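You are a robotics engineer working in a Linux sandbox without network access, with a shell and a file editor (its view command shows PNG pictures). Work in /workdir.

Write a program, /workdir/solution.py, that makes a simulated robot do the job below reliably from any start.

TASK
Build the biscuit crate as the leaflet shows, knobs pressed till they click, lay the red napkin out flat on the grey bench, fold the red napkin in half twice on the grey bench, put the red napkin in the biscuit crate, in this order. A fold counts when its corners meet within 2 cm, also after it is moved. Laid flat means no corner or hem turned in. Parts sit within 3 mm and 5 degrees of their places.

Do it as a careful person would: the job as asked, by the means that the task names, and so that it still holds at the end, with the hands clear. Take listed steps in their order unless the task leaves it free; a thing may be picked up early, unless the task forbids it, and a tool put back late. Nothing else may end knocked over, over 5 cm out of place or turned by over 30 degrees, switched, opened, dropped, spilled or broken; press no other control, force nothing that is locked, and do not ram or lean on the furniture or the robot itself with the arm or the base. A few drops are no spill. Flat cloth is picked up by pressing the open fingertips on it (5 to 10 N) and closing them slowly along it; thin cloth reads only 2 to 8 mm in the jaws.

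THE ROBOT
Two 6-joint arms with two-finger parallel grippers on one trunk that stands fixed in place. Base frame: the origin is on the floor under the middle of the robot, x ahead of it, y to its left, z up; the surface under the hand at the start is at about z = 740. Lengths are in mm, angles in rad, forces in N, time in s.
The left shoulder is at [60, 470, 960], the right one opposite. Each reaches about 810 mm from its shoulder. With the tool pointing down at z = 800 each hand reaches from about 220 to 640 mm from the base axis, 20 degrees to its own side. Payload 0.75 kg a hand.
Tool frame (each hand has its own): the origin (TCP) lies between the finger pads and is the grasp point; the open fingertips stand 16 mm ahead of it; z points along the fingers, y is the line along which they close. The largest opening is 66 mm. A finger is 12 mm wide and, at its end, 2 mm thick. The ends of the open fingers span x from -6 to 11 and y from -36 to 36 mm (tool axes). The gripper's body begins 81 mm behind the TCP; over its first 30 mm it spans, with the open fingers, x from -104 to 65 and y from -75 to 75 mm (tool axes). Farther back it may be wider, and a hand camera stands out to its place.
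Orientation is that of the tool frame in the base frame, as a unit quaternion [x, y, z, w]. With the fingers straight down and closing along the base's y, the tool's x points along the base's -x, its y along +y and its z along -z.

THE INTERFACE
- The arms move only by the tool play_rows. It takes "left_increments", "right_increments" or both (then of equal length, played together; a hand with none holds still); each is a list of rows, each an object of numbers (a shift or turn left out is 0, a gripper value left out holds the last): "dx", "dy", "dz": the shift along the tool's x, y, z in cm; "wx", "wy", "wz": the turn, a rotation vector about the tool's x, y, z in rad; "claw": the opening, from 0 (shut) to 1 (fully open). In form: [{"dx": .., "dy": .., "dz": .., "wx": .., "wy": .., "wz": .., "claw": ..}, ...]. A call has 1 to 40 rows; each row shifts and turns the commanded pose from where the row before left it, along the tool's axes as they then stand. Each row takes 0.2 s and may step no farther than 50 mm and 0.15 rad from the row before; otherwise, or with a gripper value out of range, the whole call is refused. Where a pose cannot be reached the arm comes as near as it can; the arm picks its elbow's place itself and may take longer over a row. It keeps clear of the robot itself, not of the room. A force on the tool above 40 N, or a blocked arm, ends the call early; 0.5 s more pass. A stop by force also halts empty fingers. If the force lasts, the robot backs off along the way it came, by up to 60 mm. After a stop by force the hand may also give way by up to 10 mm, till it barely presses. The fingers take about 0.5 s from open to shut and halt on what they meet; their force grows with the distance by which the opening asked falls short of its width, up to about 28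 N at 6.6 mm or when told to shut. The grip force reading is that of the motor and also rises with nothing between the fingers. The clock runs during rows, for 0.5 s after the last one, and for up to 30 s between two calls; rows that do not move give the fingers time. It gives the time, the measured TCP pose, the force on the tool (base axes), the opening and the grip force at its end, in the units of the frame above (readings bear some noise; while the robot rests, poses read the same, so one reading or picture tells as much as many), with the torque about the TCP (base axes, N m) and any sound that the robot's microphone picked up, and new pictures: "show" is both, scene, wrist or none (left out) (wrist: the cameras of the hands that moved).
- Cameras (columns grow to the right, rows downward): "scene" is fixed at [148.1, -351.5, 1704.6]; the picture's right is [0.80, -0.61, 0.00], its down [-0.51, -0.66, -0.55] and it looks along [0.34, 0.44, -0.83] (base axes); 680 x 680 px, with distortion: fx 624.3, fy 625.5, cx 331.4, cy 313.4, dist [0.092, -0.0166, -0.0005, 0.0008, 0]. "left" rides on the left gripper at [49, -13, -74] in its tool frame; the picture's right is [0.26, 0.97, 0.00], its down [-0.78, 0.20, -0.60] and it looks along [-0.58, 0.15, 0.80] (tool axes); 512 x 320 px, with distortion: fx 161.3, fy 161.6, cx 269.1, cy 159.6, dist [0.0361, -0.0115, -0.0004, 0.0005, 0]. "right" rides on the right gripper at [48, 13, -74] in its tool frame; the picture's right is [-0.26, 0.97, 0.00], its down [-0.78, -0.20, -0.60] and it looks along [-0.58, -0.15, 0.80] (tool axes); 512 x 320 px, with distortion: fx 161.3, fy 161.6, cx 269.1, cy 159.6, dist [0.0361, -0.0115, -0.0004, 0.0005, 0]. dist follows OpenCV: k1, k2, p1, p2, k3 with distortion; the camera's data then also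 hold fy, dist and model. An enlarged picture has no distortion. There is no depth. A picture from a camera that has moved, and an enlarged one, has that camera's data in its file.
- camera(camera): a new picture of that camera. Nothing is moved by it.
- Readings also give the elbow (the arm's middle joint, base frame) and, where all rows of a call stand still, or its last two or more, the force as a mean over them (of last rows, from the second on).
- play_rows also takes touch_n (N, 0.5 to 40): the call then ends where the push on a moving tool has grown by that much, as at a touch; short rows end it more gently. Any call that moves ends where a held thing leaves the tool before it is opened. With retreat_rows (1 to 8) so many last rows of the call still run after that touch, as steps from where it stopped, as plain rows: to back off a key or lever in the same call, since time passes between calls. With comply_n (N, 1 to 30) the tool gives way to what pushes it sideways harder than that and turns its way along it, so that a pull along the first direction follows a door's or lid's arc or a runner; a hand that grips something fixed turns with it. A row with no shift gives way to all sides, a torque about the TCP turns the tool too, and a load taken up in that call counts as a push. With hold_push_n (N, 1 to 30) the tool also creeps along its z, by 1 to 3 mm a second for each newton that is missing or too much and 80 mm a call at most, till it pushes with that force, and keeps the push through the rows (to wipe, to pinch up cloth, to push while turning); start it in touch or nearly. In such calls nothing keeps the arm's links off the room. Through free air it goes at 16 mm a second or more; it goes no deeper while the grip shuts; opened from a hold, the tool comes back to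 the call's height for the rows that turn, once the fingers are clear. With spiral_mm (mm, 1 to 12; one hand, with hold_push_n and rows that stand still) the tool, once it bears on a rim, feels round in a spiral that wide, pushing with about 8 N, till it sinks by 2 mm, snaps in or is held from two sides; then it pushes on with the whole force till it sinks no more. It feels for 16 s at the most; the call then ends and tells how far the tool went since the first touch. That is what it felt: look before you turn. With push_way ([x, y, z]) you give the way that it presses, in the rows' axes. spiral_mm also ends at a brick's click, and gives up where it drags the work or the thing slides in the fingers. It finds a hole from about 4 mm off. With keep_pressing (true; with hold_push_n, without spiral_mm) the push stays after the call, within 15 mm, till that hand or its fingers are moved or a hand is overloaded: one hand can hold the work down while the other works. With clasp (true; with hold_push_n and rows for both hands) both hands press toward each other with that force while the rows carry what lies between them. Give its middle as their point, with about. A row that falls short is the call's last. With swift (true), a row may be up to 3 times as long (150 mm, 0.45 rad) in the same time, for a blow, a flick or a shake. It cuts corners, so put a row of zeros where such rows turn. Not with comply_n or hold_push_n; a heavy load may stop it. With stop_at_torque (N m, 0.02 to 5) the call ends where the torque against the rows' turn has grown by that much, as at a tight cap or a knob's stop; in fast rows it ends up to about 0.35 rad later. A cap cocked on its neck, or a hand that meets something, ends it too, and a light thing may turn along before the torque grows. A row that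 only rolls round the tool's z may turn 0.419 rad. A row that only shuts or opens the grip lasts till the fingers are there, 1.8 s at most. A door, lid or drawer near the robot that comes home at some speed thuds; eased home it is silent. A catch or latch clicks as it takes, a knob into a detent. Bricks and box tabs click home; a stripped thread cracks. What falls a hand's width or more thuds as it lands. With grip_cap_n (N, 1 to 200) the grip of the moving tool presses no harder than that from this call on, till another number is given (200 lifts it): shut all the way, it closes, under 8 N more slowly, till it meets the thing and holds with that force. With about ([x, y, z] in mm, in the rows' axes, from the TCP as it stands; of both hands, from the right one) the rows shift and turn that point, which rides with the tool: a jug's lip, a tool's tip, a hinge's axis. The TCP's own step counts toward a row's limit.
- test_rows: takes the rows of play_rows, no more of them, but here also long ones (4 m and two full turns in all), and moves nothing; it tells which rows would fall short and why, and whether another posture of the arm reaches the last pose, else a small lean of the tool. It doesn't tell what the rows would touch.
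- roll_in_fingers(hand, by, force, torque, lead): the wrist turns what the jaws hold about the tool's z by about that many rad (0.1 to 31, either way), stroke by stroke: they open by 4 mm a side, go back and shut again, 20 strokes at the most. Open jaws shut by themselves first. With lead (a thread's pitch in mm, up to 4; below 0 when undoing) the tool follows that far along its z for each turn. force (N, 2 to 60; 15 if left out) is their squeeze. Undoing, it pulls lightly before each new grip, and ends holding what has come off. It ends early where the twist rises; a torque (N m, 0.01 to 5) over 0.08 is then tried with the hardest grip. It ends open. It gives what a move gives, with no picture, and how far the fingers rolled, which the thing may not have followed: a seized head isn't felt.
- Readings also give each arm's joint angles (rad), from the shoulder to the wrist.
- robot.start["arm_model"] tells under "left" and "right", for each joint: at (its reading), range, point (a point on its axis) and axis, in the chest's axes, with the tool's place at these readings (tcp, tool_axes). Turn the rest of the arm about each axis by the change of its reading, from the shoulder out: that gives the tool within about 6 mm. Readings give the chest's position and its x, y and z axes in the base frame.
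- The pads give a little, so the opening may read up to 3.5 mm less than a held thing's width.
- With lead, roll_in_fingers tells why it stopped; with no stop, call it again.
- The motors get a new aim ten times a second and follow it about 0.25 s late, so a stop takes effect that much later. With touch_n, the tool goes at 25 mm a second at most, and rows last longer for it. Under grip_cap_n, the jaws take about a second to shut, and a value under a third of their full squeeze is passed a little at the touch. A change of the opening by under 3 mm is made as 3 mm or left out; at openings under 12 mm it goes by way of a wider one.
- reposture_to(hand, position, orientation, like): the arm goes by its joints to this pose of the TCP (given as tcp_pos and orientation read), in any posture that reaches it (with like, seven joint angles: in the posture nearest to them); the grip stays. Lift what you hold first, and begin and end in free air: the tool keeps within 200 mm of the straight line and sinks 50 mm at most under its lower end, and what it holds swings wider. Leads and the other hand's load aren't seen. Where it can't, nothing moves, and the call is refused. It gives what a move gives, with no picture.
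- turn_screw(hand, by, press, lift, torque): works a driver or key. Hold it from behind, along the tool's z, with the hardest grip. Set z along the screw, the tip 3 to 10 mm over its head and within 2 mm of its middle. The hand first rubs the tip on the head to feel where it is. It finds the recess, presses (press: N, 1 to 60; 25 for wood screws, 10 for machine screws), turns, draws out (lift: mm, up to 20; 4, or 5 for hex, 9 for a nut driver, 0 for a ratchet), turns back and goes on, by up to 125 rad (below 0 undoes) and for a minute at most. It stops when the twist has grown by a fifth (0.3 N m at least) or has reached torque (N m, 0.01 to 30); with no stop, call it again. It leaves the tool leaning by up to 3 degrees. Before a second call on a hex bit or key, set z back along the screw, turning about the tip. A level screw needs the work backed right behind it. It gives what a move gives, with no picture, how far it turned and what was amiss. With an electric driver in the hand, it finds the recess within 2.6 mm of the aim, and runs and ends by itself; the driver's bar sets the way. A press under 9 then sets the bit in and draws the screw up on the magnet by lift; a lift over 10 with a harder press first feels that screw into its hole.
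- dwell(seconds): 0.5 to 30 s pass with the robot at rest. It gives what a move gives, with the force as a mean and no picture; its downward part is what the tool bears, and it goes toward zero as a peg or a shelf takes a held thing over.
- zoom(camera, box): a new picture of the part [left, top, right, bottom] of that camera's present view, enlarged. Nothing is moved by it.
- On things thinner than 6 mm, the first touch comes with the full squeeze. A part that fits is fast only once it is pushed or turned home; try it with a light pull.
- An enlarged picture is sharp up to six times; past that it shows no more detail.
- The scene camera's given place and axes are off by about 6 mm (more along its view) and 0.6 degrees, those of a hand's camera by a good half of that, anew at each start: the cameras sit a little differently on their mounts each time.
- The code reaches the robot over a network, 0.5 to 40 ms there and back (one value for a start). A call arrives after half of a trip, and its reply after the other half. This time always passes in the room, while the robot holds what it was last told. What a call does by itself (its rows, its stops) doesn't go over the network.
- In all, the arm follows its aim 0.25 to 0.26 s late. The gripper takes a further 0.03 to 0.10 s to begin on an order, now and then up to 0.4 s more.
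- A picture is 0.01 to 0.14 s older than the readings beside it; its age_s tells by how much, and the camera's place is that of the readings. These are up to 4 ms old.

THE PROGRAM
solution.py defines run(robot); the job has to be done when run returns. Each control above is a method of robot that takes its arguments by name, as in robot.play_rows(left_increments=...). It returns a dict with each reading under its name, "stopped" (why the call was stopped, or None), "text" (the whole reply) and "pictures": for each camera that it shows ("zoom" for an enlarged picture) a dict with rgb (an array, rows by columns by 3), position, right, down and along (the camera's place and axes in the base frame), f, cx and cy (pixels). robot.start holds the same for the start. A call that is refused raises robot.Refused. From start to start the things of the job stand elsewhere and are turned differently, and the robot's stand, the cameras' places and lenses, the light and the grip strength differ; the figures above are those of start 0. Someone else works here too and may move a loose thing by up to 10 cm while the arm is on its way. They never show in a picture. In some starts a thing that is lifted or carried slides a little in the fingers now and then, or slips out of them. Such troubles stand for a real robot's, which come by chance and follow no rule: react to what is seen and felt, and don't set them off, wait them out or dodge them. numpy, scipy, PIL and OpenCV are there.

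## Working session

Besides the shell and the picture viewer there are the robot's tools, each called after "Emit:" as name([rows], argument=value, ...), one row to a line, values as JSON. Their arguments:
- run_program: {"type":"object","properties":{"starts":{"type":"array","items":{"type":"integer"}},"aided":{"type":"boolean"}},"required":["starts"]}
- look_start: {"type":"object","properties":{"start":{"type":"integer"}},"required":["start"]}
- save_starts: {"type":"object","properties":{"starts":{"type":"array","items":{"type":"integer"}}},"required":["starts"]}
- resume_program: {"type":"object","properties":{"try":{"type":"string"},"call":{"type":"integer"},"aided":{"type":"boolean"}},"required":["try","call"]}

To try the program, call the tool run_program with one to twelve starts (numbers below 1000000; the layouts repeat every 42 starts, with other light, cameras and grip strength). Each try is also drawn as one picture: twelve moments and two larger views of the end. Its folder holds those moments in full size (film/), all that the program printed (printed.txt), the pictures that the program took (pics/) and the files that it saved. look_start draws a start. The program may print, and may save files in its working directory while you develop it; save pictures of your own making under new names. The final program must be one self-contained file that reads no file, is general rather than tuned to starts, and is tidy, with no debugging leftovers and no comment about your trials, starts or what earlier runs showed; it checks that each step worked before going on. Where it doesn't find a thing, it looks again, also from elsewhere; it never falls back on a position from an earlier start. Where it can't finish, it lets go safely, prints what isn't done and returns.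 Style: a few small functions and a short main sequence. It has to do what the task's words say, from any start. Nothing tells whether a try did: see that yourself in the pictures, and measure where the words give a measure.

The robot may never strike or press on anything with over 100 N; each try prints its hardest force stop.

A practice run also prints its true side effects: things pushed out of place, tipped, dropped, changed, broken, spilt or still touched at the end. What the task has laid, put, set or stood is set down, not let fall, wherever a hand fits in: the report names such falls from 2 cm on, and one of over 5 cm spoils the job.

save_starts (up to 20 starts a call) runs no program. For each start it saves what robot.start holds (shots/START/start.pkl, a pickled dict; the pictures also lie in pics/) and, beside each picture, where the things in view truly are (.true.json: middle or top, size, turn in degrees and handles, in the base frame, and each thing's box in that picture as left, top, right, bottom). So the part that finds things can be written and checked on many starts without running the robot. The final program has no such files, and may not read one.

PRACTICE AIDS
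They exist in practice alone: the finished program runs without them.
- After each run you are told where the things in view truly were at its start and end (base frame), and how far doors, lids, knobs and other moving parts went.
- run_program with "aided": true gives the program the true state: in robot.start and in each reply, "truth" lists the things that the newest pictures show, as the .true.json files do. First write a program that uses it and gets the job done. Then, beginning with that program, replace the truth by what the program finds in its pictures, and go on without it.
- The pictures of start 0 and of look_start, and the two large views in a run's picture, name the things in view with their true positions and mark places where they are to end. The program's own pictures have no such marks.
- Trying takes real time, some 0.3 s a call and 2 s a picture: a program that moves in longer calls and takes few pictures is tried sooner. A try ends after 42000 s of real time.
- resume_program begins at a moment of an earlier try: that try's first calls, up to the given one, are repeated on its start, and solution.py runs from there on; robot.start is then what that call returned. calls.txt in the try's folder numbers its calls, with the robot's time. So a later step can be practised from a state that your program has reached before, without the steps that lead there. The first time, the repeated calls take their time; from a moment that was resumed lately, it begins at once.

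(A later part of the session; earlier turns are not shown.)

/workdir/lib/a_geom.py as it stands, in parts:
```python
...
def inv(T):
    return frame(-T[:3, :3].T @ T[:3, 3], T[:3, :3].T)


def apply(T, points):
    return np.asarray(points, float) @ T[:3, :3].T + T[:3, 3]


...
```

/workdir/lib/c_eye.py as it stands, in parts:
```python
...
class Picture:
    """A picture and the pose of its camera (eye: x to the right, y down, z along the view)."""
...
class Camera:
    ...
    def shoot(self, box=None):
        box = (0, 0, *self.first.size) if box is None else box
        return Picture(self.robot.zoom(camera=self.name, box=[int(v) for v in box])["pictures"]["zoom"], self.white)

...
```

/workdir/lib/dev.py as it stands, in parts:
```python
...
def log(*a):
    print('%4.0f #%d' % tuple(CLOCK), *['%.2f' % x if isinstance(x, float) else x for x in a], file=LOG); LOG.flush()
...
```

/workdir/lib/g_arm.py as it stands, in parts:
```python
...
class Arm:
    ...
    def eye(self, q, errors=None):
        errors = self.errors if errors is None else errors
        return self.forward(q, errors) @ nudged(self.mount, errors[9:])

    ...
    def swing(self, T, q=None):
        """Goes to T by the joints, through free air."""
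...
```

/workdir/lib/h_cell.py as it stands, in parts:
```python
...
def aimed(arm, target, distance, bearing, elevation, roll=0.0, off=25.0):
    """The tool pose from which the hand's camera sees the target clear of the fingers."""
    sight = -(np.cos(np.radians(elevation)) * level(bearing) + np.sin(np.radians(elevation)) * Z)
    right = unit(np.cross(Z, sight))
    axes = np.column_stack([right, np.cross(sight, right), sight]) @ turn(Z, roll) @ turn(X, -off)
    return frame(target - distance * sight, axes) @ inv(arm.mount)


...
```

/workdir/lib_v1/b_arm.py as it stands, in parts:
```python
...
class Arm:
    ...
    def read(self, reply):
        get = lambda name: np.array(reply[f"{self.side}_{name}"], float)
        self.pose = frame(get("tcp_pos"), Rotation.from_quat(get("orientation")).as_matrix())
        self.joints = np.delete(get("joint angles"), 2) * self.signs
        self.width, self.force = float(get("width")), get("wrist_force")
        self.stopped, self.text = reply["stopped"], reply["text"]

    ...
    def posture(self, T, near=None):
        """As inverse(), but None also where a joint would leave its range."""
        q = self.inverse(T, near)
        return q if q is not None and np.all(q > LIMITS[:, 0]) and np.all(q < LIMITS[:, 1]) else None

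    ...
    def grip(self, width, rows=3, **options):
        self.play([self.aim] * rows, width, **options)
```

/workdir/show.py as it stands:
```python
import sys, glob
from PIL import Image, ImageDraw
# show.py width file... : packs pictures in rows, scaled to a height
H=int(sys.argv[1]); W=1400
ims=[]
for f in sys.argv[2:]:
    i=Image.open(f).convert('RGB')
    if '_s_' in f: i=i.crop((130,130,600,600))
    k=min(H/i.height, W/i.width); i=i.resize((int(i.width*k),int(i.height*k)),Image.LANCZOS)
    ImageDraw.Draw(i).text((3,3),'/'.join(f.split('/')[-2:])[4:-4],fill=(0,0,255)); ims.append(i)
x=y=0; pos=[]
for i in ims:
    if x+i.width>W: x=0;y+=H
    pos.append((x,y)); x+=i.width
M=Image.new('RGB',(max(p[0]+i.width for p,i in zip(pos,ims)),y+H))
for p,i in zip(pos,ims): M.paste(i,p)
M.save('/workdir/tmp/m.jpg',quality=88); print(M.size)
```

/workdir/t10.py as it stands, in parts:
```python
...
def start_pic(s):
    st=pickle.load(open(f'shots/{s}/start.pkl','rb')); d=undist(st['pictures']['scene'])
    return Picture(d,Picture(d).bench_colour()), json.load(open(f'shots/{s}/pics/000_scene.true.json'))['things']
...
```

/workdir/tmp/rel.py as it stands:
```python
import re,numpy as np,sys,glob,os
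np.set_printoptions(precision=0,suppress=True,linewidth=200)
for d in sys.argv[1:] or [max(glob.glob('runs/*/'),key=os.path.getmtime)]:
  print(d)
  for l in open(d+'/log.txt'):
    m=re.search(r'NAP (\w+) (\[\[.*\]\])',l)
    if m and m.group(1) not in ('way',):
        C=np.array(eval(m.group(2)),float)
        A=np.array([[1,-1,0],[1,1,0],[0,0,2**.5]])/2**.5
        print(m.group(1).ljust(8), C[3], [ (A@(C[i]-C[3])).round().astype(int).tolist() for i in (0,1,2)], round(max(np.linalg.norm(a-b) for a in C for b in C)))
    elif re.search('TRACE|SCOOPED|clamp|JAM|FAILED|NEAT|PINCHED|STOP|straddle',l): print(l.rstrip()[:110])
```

View /workdir/tmp/m.jpg

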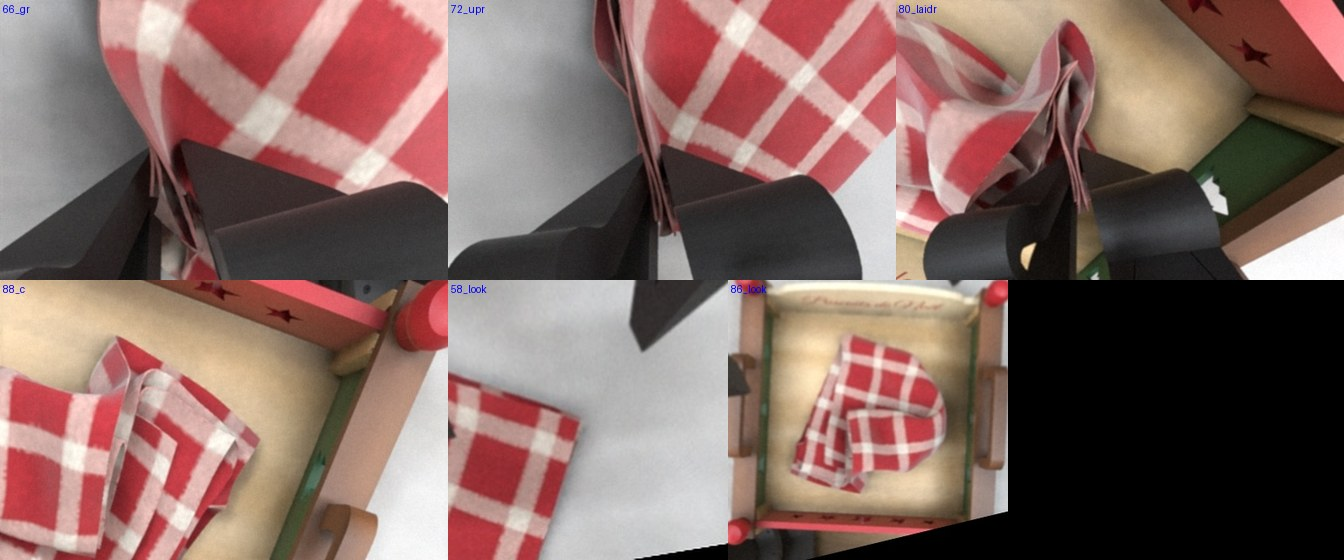

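```bash
cd /workdir; python3 - <<'EOF'
import json,glob
out=[]
for f in sorted(glob.glob('shots/*/pics/*scene*.true.json'),key=lambda f:int(f.split('/')[1])):
    d=json.load(open(f)); d=d if isinstance(d,list) else d.get('things',[])
    for t in d:
        if 'bench' in t['name']: out.append((f.split('/')[1],t['top'][:2],t['size'],t['yaw']))
print(len(out), set(str(o[1:]) for o in out))
EOF
sed -n 1,135p lib/g_arm.py; python3 show.py 460 start0/pics/000_scene.png shots/13/pics/000_scene.png shots/5/pics/000_scene.png
```

```text
45 {'([645.0, 80.0], [1204.0, 780.0], 90.0)', '([645.0, 30.0], [1204.0, 780.0], 90.0)'}


# ---------------------------------------------------------------- arms

UPPER, FOREARM, HAND, ELBOW_OFFSET = 305.85, 300.0, 199.8, 0.196
FLANGE = np.array([[0.0, 0, 1], [0, 1, 0], [-1, 0, 0]])
LIMITS = np.array([[-2.9, 2.9], [-1.7, 1.19], [0.5, 2.9], [-2.9, 2.9], [-1.65, 2.05], [-2.9, 2.9]])
SLACK = 10.0
EASY = np.array([0, 0, 0, 0, 1.0, 0])
STIFFNESS = np.array([200, 200, 200, 60, 60, 60]) * 1e3      # N mm / rad
HAND_BOXES = (((-26, 26), (-79, 79), (-98, -70)), ((20, 69), (-35, 35), (-95, -64)),      # the hand's body in tool axes, with a margin
              ((-122, -22), (-28, 28), (-140, -88)), ((-45, 45), (-45, 45), (-250, -98)))
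HAND_CORNERS = np.vstack([block(*box) for box in HAND_BOXES])
HAND_BALLS = np.array([[-87, 0, -116, 41], [-2, -26, -75, 62], [-2, 26, -75, 62], [41, 0, -86, 36], [0, 0, -172, 53]])


def links(q):
    """Elbow, wrist and tool pose at the joint angles q, from the shoulder."""
    waist = rotation(q[0] * Z)
    fore = waist @ rotation((q[1] + q[2] - np.pi / 2) * Y) @ rotation(q[3] * X)
    R = fore @ rotation(q[4] * Y) @ rotation(q[5] * X) @ FLANGE
    elbow = UPPER * waist @ [np.sin(q[1] + ELBOW_OFFSET), 0, np.cos(q[1] + ELBOW_OFFSET)]
    wrist = elbow + FOREARM * fore[:, 0]
    return elbow, wrist, frame(wrist + HAND * R[:, 2], R)


def angles(T, near):
    """Joint angles for a tool pose (from the shoulder), the wrist's as near as can be to `near`."""
    w = T[:3, 3] - HAND * T[:3, 2]
    span = np.linalg.norm(w)
    bend = np.arccos(np.clip((span ** 2 - UPPER ** 2 - FOREARM ** 2) / (2 * UPPER * FOREARM), -1, 1))
    q = [np.arctan2(w[1], w[0]),
         np.arccos(w[2] / span) - np.arctan2(FOREARM * np.sin(bend), UPPER + FOREARM * np.cos(bend)) - ELBOW_OFFSET,
         bend + ELBOW_OFFSET]
    rest = (rotation(q[0] * Z) @ rotation((q[1] + q[2] - np.pi / 2) * Y)).T @ T[:3, :3] @ FLANGE.T
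    a, b, c = np.arctan2(rest[1, 0], -rest[2, 0]), np.arccos(np.clip(rest[0, 0], -1, 1)), np.arctan2(rest[0, 1], rest[0, 2])
    wrists = [near[3:] + wrap(np.array(v) - near[3:], 2 * np.pi) for v in ((a, b, c), (a + np.pi, -b, c + np.pi))]
    return np.r_[q, min(wrists, key=lambda v: np.abs(v - near[3:]) @ [1, 1, 0.3])]


def off_trunk(q):
    """How far the hand, as balls (middle and radius), stays from the trunk and from the foot of its arm."""
    x, y, z = apply(links(q)[2], HAND_BALLS[:, :3]).T
    outside = (x - 109, z + 135), (np.hypot(x, y) - 103, z + 81), (np.hypot(x, y) - 74, z + 37)
    return (np.linalg.norm(np.maximum(outside, 0), axis=1) - HAND_BALLS[:, 3]).min()


def between_hands(A, B):
    """How far two hands, as balls, stay from each other."""
    a, b = (apply(T, HAND_BALLS[:, :3]) for T in (A, B))
    return (np.linalg.norm(a[:, None] - b, axis=-1) - HAND_BALLS[:, 3] - HAND_BALLS[:, 3:]).min()


def lags(q):
    """How far friction and weight hold each joint back while its reading rises, and while it falls."""
    lifting = 0.65 + 0.004 * np.hypot(*links(q)[1][:2])
    return np.radians([[-0.12, 0.25, 0.0, -0.15, -0.25, -0.15], [0.12, lifting, 0.7, 0.15, 0.25, 0.15]])


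def line(start, *stops, step=25.0):
    """Poses along straight lines from the start through the stops."""
    path = [start]
    for T in stops:
        A, d = path[-1], gap(path[-1], T)
        n = int(np.ceil(max(np.linalg.norm(d[:3]) / step, np.linalg.norm(d[3:]) / min(0.1, step / 150), 0.5)))
        path += [nudged(A, d * (i + 1) / n) for i in range(n)]
    return path[1:]


def stop_in(reply):
    """Why a call ended early, if it did."""
    return reply["stopped"] or ("out of reach" if "out of reach" in reply["text"] else None)


class Arm:
    """One arm. pose is where the tool truly is, goal where it was last sent, aim what the motors were told for that."""

    def __init__(self, robot, side):
        self.robot, self.side, self.camera = robot, side, Camera(robot, side)
        self.signs = np.array([-1, 1, 1, -1, 1, -1]) if side == "left" else np.ones(6)
        self.shoulder = np.add(robot.start["chest position"], robot.start["arm_model"][side]["point"][1])
        self.errors = np.zeros(15)       # of the joints' zeros, of the shoulder's place, and of the camera's mount
        self.sightings, self.clicks = [], 0
        self.read(robot.start)
        self.goal, self.q, self.aim, self.way = self.pose, self.joints, self.told(self.joints), np.ones(6)
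        self.at, self.trim = self.joints, np.zeros(6)
        self.inner = 1                   # which finger, by the tool's y, is on the side of the cloth that the hand holds
        self.wall = 618.0                # the room's left wall lies beyond this
        self.mount = inv(self.aim) @ self.camera.first.eye

    def read(self, reply):
        get = lambda name: np.array(reply[f"{self.side}_{name}"], float)
        told = frame(get("tcp_pos") - self.shoulder, Rotation.from_quat(get("orientation")).as_matrix())
        self.joints = angles(told, np.delete(get("joint angles"), 2) * self.signs)
        self.width, self.squeeze = float(get("width")), float(get("grasp_force"))
        self.force = get("wrist_force") #D
        self.stopped, self.clock = stop_in(reply), reply["clock"]
        self.clicks += any(line.startswith("heard") and ("snap" in line or "click" in line) for line in reply["text"].splitlines())

    @property
    def pose(self):
        return self.forward(self.joints, self.errors)

    def bones(self, q):
        """Points along the upper arm, the forearm and the hand."""
        elbow, wrist, tool = links(q)
        return np.linspace([0 * Z, elbow, wrist], [elbow, wrist, tool[:3, 3]], 16, axis=1) + self.shoulder

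    def told(self, q):
        return shifted(links(q)[2], self.shoulder)

    def forward(self, q, errors):
        return shifted(links(q + errors[:6])[2], self.shoulder + errors[6:9])

    def posture(self, T, near=EASY, slack=0.0):
        """The joint readings at which the tool truly is at T; None where it is out of reach.
        Plans keep a margin, of which a move may use some (slack, mm) for its corrections."""
        q = angles(shifted(T, -self.shoulder - self.errors[6:9]), near) - self.errors[:6]
        x, y, z = apply(T, HAND_CORNERS).T
        by_shelf, by_leaflet = (x > 500) & (y < -540 - slack), (y > -190) & (z < 1020) & (x > 655 + slack + 0.45 * (z - BENCH))
        clear = y.max() < self.wall + slack and not np.any(by_shelf | by_leaflet)
        within = np.all(np.abs(q - LIMITS.mean(1)) < np.ptp(LIMITS, axis=1) / 2 + 0.012 * slack)
        return q if clear and within and (x.min() > 220 or off_trunk(q) > 6 - 2 * slack) else None

    def postures(self, path, q, slack=0.0):
        """The joint readings along a path that begins next to q; None where the arm cannot follow it."""
        found = [q]
        for T in path:
            found.append(self.posture(T, found[-1], slack))
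            if found[-1] is None or np.abs(found[-1] - found[-2]).max() > 0.6:
                return None
        return found[1:]

    # the camera on the hand

(1380, 460)
```

View /workdir/tmp/m.jpg

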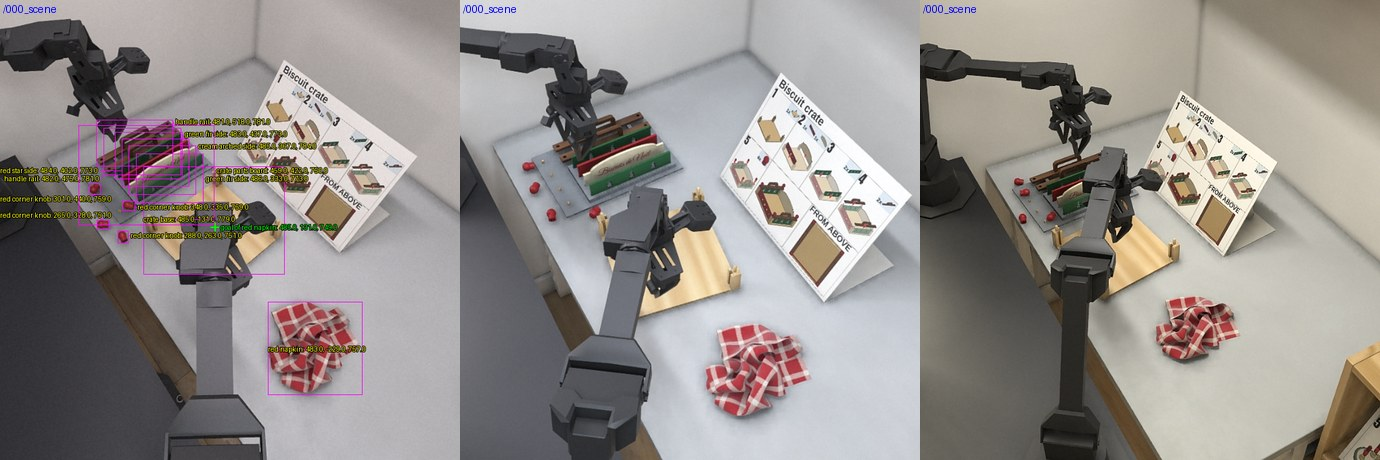

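```bash
cd /workdir; cat lib/c_eye.py | sed -n 1,120p; grep -n "def move_crate" -B32 -A45 lib/j_crate.py; cat load.py | head -30
```

```text
# ---------------------------------------------------------------- cameras

def ramp(values, low, high):
    return np.clip((values - low) / (high - low), 0, 1)


class Picture:
    """A picture and the pose of its camera (eye: x to the right, y down, z along the view)."""

    def __init__(self, data, white=(1.0, 1.0, 1.0)):
        self.rgb = np.asarray(data["rgb"])
        self.white = white #D
        self.f, self.centre = float(data["f"]), np.array([data["cx"], data["cy"]], float)
        axes = np.column_stack([data["right"], data["down"], data["along"]])
        self.eye = frame(data["position"], Rotation.from_matrix(axes).as_matrix())
        self.size = np.array(self.rgb.shape[1::-1])
        self.smooth = cv2.GaussianBlur(self.rgb.astype(np.float32), (0, 0), 0.8)
        logs = np.log(self.smooth / np.float32(white) + 4)
        self.redness, self.warmth = logs[..., 0] - logs[..., 1], logs[..., 0] - logs[..., 2]
        self.known = {}

    def likeness(self, colour):
        """For each pixel, from 0 to 1, how much it looks like a part of this colour."""
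        if colour not in self.known:
            red, warm, light = self.redness, self.warmth, self.smooth.max(2)
            self.known[colour] = {
                "red": lambda: ramp(red, 0.35, 0.6) * ramp(warm - red, 0.35, 0.2),
                "pink": lambda: ramp(red, 0.06, 0.14) * ramp(warm - red, 0.3, 0.2),
                "green": lambda: ramp(-red, 0.12, 0.3),
                "wood": lambda: ramp(warm, 0.12, 0.28) * ramp(red, 0.45, 0.33) * ramp(red, -0.05, 0.0),
                "cream": lambda: ramp(warm, 0.04, 0.12) * ramp(warm, 0.5, 0.32) * ramp(red, 0.17, 0.09) * ramp(red, -0.1, -0.04),
                "brown": lambda: ramp(red, 0.17, 0.28) * ramp(red, 0.75, 0.6) * ramp(warm - red, 0.03, 0.1),
                "robot": lambda: ramp(light, 70, 45) * ramp(np.abs(warm) + np.abs(red), 0.3, 0.15),
            }[colour]().astype(np.float32)
        return self.known[colour]

    def project(self, points, eye):
        local = apply(inv(eye), points)
        return self.centre + self.f * local[..., :2] / np.maximum(local[..., 2:], 1.0)

    def rays(self, pixels, eye):
        flat = (np.asarray(pixels, float) - self.centre) / self.f
        return unit(np.concatenate([flat, np.ones_like(flat[..., :1])], -1)) @ eye[:3, :3].T

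    def on_level(self, pixels, eye, height):
        """Where the rays through the pixels meet a level plane."""
        rays = self.rays(pixels, eye)
        return eye[:3, 3] + rays * ((height - eye[2, 3]) / np.minimum(rays[..., 2:], -1e-3))

    def bench_colour(self):
        """The colour cast: the commonest hue on the grey bench."""
        grid = np.mgrid[:self.size[0]:4, :self.size[1]:4].reshape(2, -1).T
        colours = self.smooth[grid[:, 1], grid[:, 0]]
        on_bench = np.all(np.abs(self.on_level(grid, self.eye, BENCH)[:, :2] - [620, 50]) < [360, 520], axis=1)
        casts = (colours / (colours[:, 1:2] + 1))[on_bench & (colours.min(1) > 60) & (colours.max(1) < 250)]
        alike = np.abs(casts[::7, None] - casts).max(2) < 0.04
        return np.median(casts[alike[alike.sum(1).argmax()]], axis=0)


class Camera:
    """One of the three cameras; it takes enlarged pictures, which have no distortion."""

    def __init__(self, robot, name):
        data = robot.start["pictures"][name]
        self.robot, self.name, self.dist = robot, name, data.get("dist", [0, 0])
        self.first = Picture(data)
        self.white = self.first.bench_colour()

    def shoot(self, box=None):
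        box = (0, 0, *self.first.size) if box is None else box
        return Picture(self.robot.zoom(camera=self.name, box=[int(v) for v in box])["pictures"]["zoom"], self.white)

    def box_round(self, points, eye, margin=0.15):
        """The box in the camera's view, of the view's own shape, that holds the points."""
        local, size = apply(inv(eye), points), self.first.size
        flat = local[:, :2] / np.maximum(local[:, 2:], 1.0)
        r2 = np.minimum((flat ** 2).sum(1, keepdims=True), 4)
        pixels = self.first.centre + self.first.f * flat * (1 + self.dist[0] * r2 + self.dist[1] * r2 ** 2)
        pixels = np.clip(pixels, 0, size)
        half = np.clip((np.ptp(pixels, axis=0) / size).max() * (1 + 2 * margin), 1 / 6.5, 1) * size / 2
        middle = np.clip((pixels.min(0) + pixels.max(0)) / 2, half, size - half)
        return np.r_[middle - half, middle + half].round()
50-
51-
52-def watch_from(cell, bearing):
53-    """Turns a hand's camera on the crate: the left one from the left, else the right one."""
54-    cell.watcher = cell.left if bearing > 0 else cell.right
55-    poses = [aimed(cell.watcher, cell.base.T[:3, 3] + 40 * Z, distance, bearing, elevation) for distance, elevation in ((400, 36), (450, 55), (560, 40))]
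56-    cell.watcher.swing(next((T for T in poses if cell.watcher.posture(T) is not None), poses[0]))
57-
58-
59-def find_crate(cell):
60-    """Checks that the crate is where it was, and looks for it if it is not."""
61-    base, arm = cell.base, cell.watcher
62-    for attempt in range(4):
63-        before = base.expect(base.T, (8, 8, 0), (0, 0, 3)).T
64-        cell.fit(cell.views([base.corners], cell.arms if attempt > 1 else [arm], scene=attempt > 0), [base], (12,) + NEAR)
65-        log('crate', attempt, base.share, deg(gap(before, base.T))[[0, 1, 5]])
66-        if base.share > 0.3:
67-            return cell.place_crate(base.T)
68-        cell.place_crate(before)
69-        picture, eye = (arm.camera.shoot(), arm.eye(arm.joints)) if attempt == 1 else (cell.scene.shoot(), cell.scene_eye)
70-        search(picture, eye, [base, *cell.built], 140, range(-45, 45, 3))
71-    raise Failed("the crate is not to be seen")
72-
73-
74-def crate_holds(cell):
75-    """Where the crate, as far as it is built, can be held to draw it along."""
76-    if not cell.built:
77-        return [(0, frame([-PITCH, y, 45], pointing_down(yaw))) for y in (-PITCH, PITCH) for yaw in (0, 90, -90)]
78-    tops = {tuple(place[:2, 3]): (part, place) for part, place in cell.built.items() if part.shape is not KNOB}
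79-    return [(cost, place @ hold) for part, place in tops.values() for cost, hold in wall_holds(part)]
80-
81-
82:def move_crate(cell, arm, goal, within):
83-    """Draws the crate over the bench while the other hand watches, going past the goal by as much as it lags."""
84-    base, bearing = cell.base, -110 if arm is cell.left else 100
85-    arrived = lambda: np.all(np.abs(gap(base.T, goal)[[0, 1, 5]]) < [within, within, within / 90])
86-    park(arm)
87-    watch_from(cell, bearing)
88-    find_crate(cell)
89-    for _ in range(5):
90-        log('move', deg(gap(base.T, goal))[[0, 1, 5]])
91-        if arrived():
92-            return
93-        hold = cheapest(arm, [(cost, base.T @ hold, goal @ hold, hold) for cost, hold in crate_holds(cell)])[3]
94-        swing_over(arm, base.T @ hold, CARRY + 15)
95-        arm.move(shifted(base.T @ hold, 60 * Z), width=46, rest=1)
96-        before = base.T
97-        find_crate(cell)
98-        if np.linalg.norm(gap(before, base.T)[:3]) < 8:
99-            arm.move(base.T @ hold, step=8, rest=1)
100-            arm.grip(0, 4)
101-            rep(arm, 'post')
102-            for _ in range(4):
103-                if arrived() or arm.width < 3:
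104-                    break
105-                start, step = arm.goal @ inv(hold), gap(base.T, goal) * [1, 1, 0, 0, 0, 1]
106-                arm.play([T @ hold for T in line(start, nudged(start, step), step=np.clip(np.linalg.norm(step) / 30, 5, 10))])
107-                cell.place_crate(frame((arm.pose @ inv(hold))[:3, 3] * [1, 1, 0] + BENCH * Z, goal[:3, :3]))
108-                if np.linalg.norm(step) > 150:
109-                    watch_from(cell, bearing)
110-                find_crate(cell)
111-                log('  dragged', deg(gap(base.T, goal))[[0, 1, 5]], arm.force)
112-            arm.relax()
113-            arm.grip(46)
114-        arm.rise(CARRY + 15)
115-        find_crate(cell)
116-    raise Failed("the crate does not come to where it is needed")
117-
118-
119-def keep_in_reach(cell):
120-    """Draws the crate back if it has been moved."""
121-    if np.any(np.abs(gap(cell.base.T, CRATE_AT)[[0, 1, 5]]) > [30, 30, 0.25]):
122-        move_crate(cell, cell.left, CRATE_AT, 9)
123-
124-
125-def take_part(cell, part, hold, opening):
126-    """Lifts a side or a rail off the board. Gives the tool's pose on it."""
127-    arm = cell.left
import glob
for _f in sorted(glob.glob('/workdir/lib/[a-z]_*.py')):
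    exec(compile(open(_f).read(), _f, 'exec'))
import pickle, json, time
from PIL import Image
from montage import montage
np.set_printoptions(precision=2, suppress=True, linewidth=200, legacy="1.25")
def pic_of(d,white=(1,1,1)):
    E=d['eye']
    return Picture(dict(rgb=d['rgb'],f=d['f'],cx=d['centre'][0],cy=d['centre'][1],right=E[:3,0],down=E[:3,1],along=E[:3,2],position=E[:3,3]),d.get('white',white))
def overlay(pic,eye,things,up=1,others=()):
    im=cv2.resize(pic.rgb,None,fx=up,fy=up,interpolation=cv2.INTER_CUBIC).copy()
    for t in things:
        pts,px,n,free=visible_edges(t,list(things)+list(others),pic,eye,False)
        for p,f in zip(px,free):
            x,y=(p*up).astype(int); im[y:y+1+(up>1),x:x+1+(up>1)]=(0,255,255) if f else (0,0,255)
    return im
def rectify(pic,eye,T,origin,u,v,ur,vr,k=12,grid=2):
    us=np.arange(ur[0],ur[1],1/k); vs=np.arange(vr[1],vr[0],-1/k)
    P=np.array(origin,float)+us[None,:,None]*np.array(u)+vs[:,None,None]*np.array(v)
    px=(pic.project(apply(T,P),eye)-0.5).astype(np.float32)
    im=cv2.remap(pic.rgb,px,None,cv2.INTER_CUBIC).copy()
    for a in range(int(np.ceil(ur[0])),int(ur[1])+1):
        if a%grid: continue
        x=int((a-ur[0])*k)
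        for b in range(int(np.ceil(vr[0])),int(vr[1])+1):
            if b%grid: continue
            y=int((vr[1]-b)*k); cv2.circle(im,(x,y),1 if (a%10==0 or b%10==0) else 0,(0,0,255),-1)
        if a%(5*grid)==0 or grid<=2 and a%4==0: cv2.putText(im,str(a),(x-8,im.shape[0]-4),0,0.35,(0,0,0),1)
    for b in range(int(np.ceil(vr[0])),int(vr[1])+1):
```

```bash
cd /workdir; cat > t40.py <<'EOF'
exec(open('load.py').read())
ims=[]
for s in range(42):
    st=pickle.load(open(f'shots/{s}/start.pkl','rb'))
    row=[]
    for cam in ('scene',):
        d=st['pictures'][cam]; p=Picture(d)
        xs=np.arange(800,150,-4.5); ys=np.arange(-350,-950,-4.5)
        G=np.stack(np.broadcast_arrays(xs[:,None],ys[None,:],740.),-1)
        loc=apply(inv(p.eye),G); fl=loc[...,:2]/loc[...,2:]; r2=(fl**2).sum(-1,keepdims=True); k=d['dist']
        px=p.centre+p.f*fl*(1+k[0]*r2+k[1]*r2**2)
        im=cv2.remap(p.rgb,np.float32(px),None,cv2.INTER_AREA).copy()
        cv2.putText(im,str(s),(2,12),0,0.4,(0,0,255),1)
        cv2.circle(im,(int((-350+572)/4.5),int((800-370)/4.5)),2,(0,255,0),-1)
        ims.append(im)
ims+= [ims[0]*0]*2
Image.fromarray(np.vstack([np.hstack(ims[i:i+11]) for i in range(0,44,11)])).save('tmp/m.jpg',quality=88)
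EOF
python3 t40.py; sed -n 1,50p lib/j_crate.py
```

```text
# ---------------------------------------------------------------- sides and rails

CRATE_AT = frame([398, 72, BENCH], turn(Z, -3))      # where the left arm reaches all of the crate
CARRY = BENCH + 165                                  # with the tool this high, what it carries clears the crate


def strain(q):
    """How awkward a posture is: near a joint's end, with the elbow stretched, or with the wrist straight."""
    room = np.minimum(q - LIMITS[:, 0], LIMITS[:, 1] - q)
    straight = np.interp(abs(q[4]), [0, 0.25, 0.5], [20, 1.5, 0])
    return 10 * np.maximum(0.25 - room, 0).sum() + 3 * max(1.0 - q[2], 0) + straight + 0.5 * (q[4] < 0) + 0.1 * abs(q[5])


def column(arm, T, top):
    """The strain of going straight down to T from the height top, and the posture up there."""
    start = arm.posture(T)
    postures = None if start is None else arm.postures(line(T, shifted(T, (top - T[2, 3]) * Z), step=45), start)
    return (np.inf, None) if postures is None else (max(map(strain, [start] + postures)), postures[-1])


def swing_over(arm, T, top):
    cost, q = column(arm, T, top)
    if q is None:
        raise Failed(f"the {arm.side} arm cannot reach {T[:3, 3].round()}")
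    arm.swing(shifted(T, (top - T[2, 3]) * Z), q)


def grip_height(part):
    return 32.0 if part.shape is RAIL else part.shape.corners[:, 2].max() - 14


def wall_holds(part):
    """The ways to hold a side or a rail in its middle, leaning along it, each with a cost."""
    return [((lean / 18) ** 2, frame(grip_height(part) * Z, turn(Y, lean) @ pointing_down(flip)) @ frame(-3 * X))
            for flip in (0, 180) for lean in range(-40, 41, 5)]


def cheapest(arm, ways):
    """Of ways (cost, tool pose at the start, at the end, ...), the one that is easiest for the arm."""
    def effort(way):
        (a, first), (b, last) = (column(arm, T, max(CARRY, T[2, 3] + 50)) for T in way[1:3])
        return way[0] + a + b + (0.3 * np.abs(first - last).max() if np.isfinite(a + b) else 0)
    cost, best = min(((effort(way), way) for way in ways), key=lambda pair: pair[0])
    log('plan', cost, best[0])
    if not np.isfinite(cost):
        raise Failed(f"a part of the crate is out of the {arm.side} arm's reach")
    return best
```

View /workdir/tmp/m.jpg

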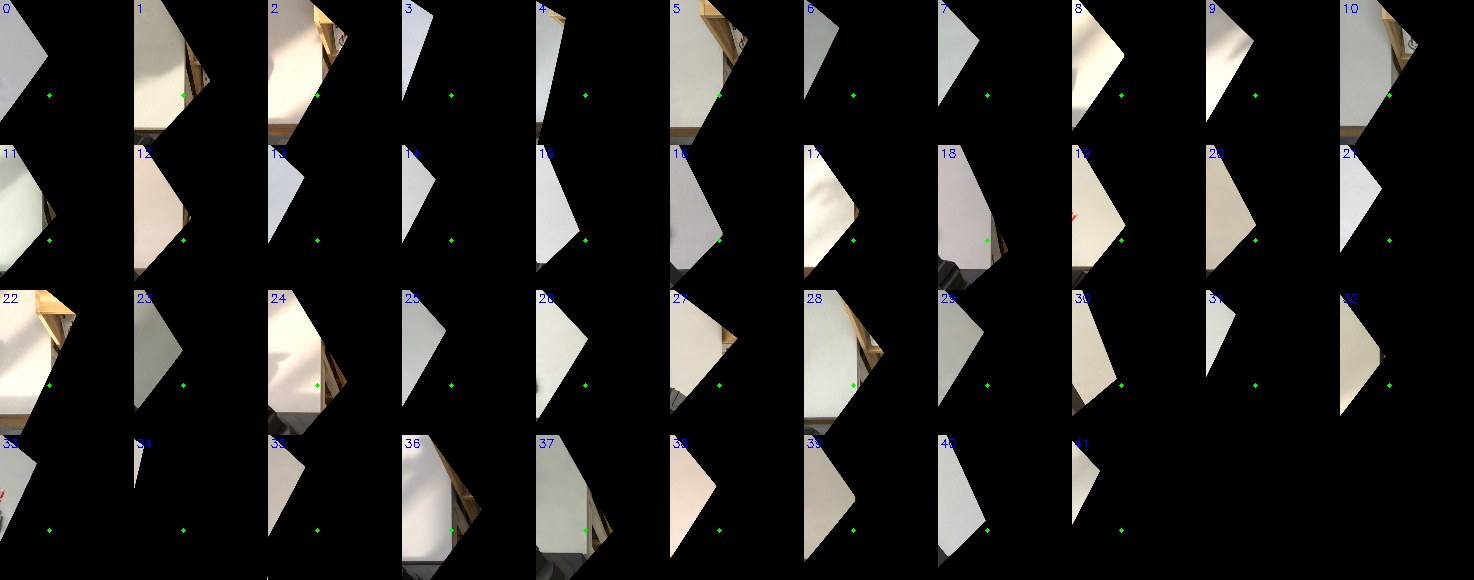

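```bash
cd /workdir; grep -l '645.0, 80.0\|80.0,$' shots/*/pics/*scene*.true.json | head; python3 - <<'EOF'
import json,glob
for f in sorted(glob.glob('shots/*/pics/*scene*.true.json'),key=lambda f:int(f.split('/')[1])):
    d=json.load(open(f)); d=d if isinstance(d,list) else d.get('things',[])
    for t in d:
        if 'bench' in t['name'] and t['top'][1]>50: print(f.split('/')[1],end=' ')
EOF
cat > exp/d_o.py <<'EOF'
arm = R
for i, (tgt, d, b, e) in enumerate((((420, -620, 740), 420, 150, 60), ((400, -680, 760), 400, 95, 45), ((480, -680, 800), 380, 185, 35))):
    T = aimed(arm, np.array(tgt, float), d, b, e)
    if arm.posture(T) is None: log('TRACE none', i); continue
    arm.swing(T); arm.grip(66, 1)
    pic = arm.camera.shoot(); cv2.imwrite('p%d_o.jpg' % i, pic.rgb[..., ::-1])
    pickle.dump(dict(rgb=pic.rgb, f=pic.f, centre=pic.centre, eye=arm.eye(arm.joints), white=pic.white), open('o%d.pkl' % i, 'wb'))
EOF
echo '[{"from":"148_start13/twice813.pkl","call":850,"do":"d_o.py"}]' > tmp/params.json
```

```text
shots/11/pics/000_scene.true.json
shots/32/pics/000_scene.true.json
shots/41/pics/000_scene.true.json
11 32 41 
```

Emit:
resume_program(try="148_start13", call=850, aided=true)

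```text
start 13: the program ran to its end; ended at 1144 s after 10 calls; force stops 0; side effects: none; picture: runs/154_start13/film.png
truly, at the start (base frame, mm): crate base middle [464.0, 87.0, 779.0], turned -101.0 degrees; green fir side middle [499.0, 437.0, 773.0], turned 0.0 degrees; red star side middle [499.0, 402.0, 773.0], turned 0.0 degrees; cream arched side middle [499.0, 367.0, 784.0], turned 0.0 degrees; green fir side middle [500.0, 332.0, 773.0], turned 0.0 degrees; handle rail middle [499.0, 518.0, 781.0], turned 0.0 degrees; handle rail middle [499.0, 475.0, 781.0], turned 0.0 degrees; red corner knob middle [296.0, 506.0, 751.0], turned -63.0 degrees; red corner knob middle [282.0, 429.0, 751.0], turned -5.0 degrees; red corner knob middle [377.0, 285.0, 751.0], turned -68.0 degrees; red corner knob middle [286.0, 331.0, 751.0], turned 159.0 degrees; red napkin middle [483.0, -229.0, 757.0], its own corners [[441.0, -255.0, 740.0], [388.0, -229.0, 757.0], [434.0, -199.0, 771.0], [572.0, -304.0, 741.0]], 25% lying open; grey bench top [645.0, 30.0, 740.0], turned 90.0 degrees; biscuit crate top [464.0, 87.0, 749.0], turned -101.0 degrees; crate parts board middle [474.0, 422.0, 750.0], turned -90.0 degrees
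truly, at the end (base frame, mm): crate base middle [370.0, -406.0, 779.0], turned -93.0 degrees; green fir side middle [364.0, -521.0, 775.0], turned 177.0 degrees; red star side middle [255.0, -401.0, 775.0], turned -93.0 degrees; cream arched side middle [485.0, -410.0, 786.0], turned 87.0 degrees; green fir side middle [375.0, -291.0, 775.0], turned -3.0 degrees; handle rail middle [364.0, -521.0, 821.0], turned 177.0 degrees; handle rail middle [375.0, -291.0, 822.0], turned -3.0 degrees; red corner knob middle [249.0, -515.0, 823.0], turned 47.0 degrees; red corner knob middle [490.0, -296.0, 823.0], turned 63.0 degrees; red corner knob middle [479.0, -526.0, 823.0], turned -50.0 degrees; red corner knob middle [260.0, -286.0, 823.0], turned 121.0 degrees; red napkin middle [423.0, -53.0, 743.0], its own corners [[469.0, -153.0, 750.0], [473.0, -154.0, 741.0], [472.0, -155.0, 742.0], [474.0, -153.0, 743.0]], 26% lying open; grey bench top [645.0, 30.0, 740.0], turned 90.0 degrees; biscuit crate top [370.0, -406.0, 749.0], turned -93.0 degrees; crate parts board middle [474.0, 422.0, 750.0], turned -90.0 degrees
```

```bash
cd /workdir; python3 tmp/rel.py; d=$(ls -td runs/*/ | head -1); python3 show.py 430 $d/p*.jpg
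```

```text
runs/154_start13/
(1376, 860)
```

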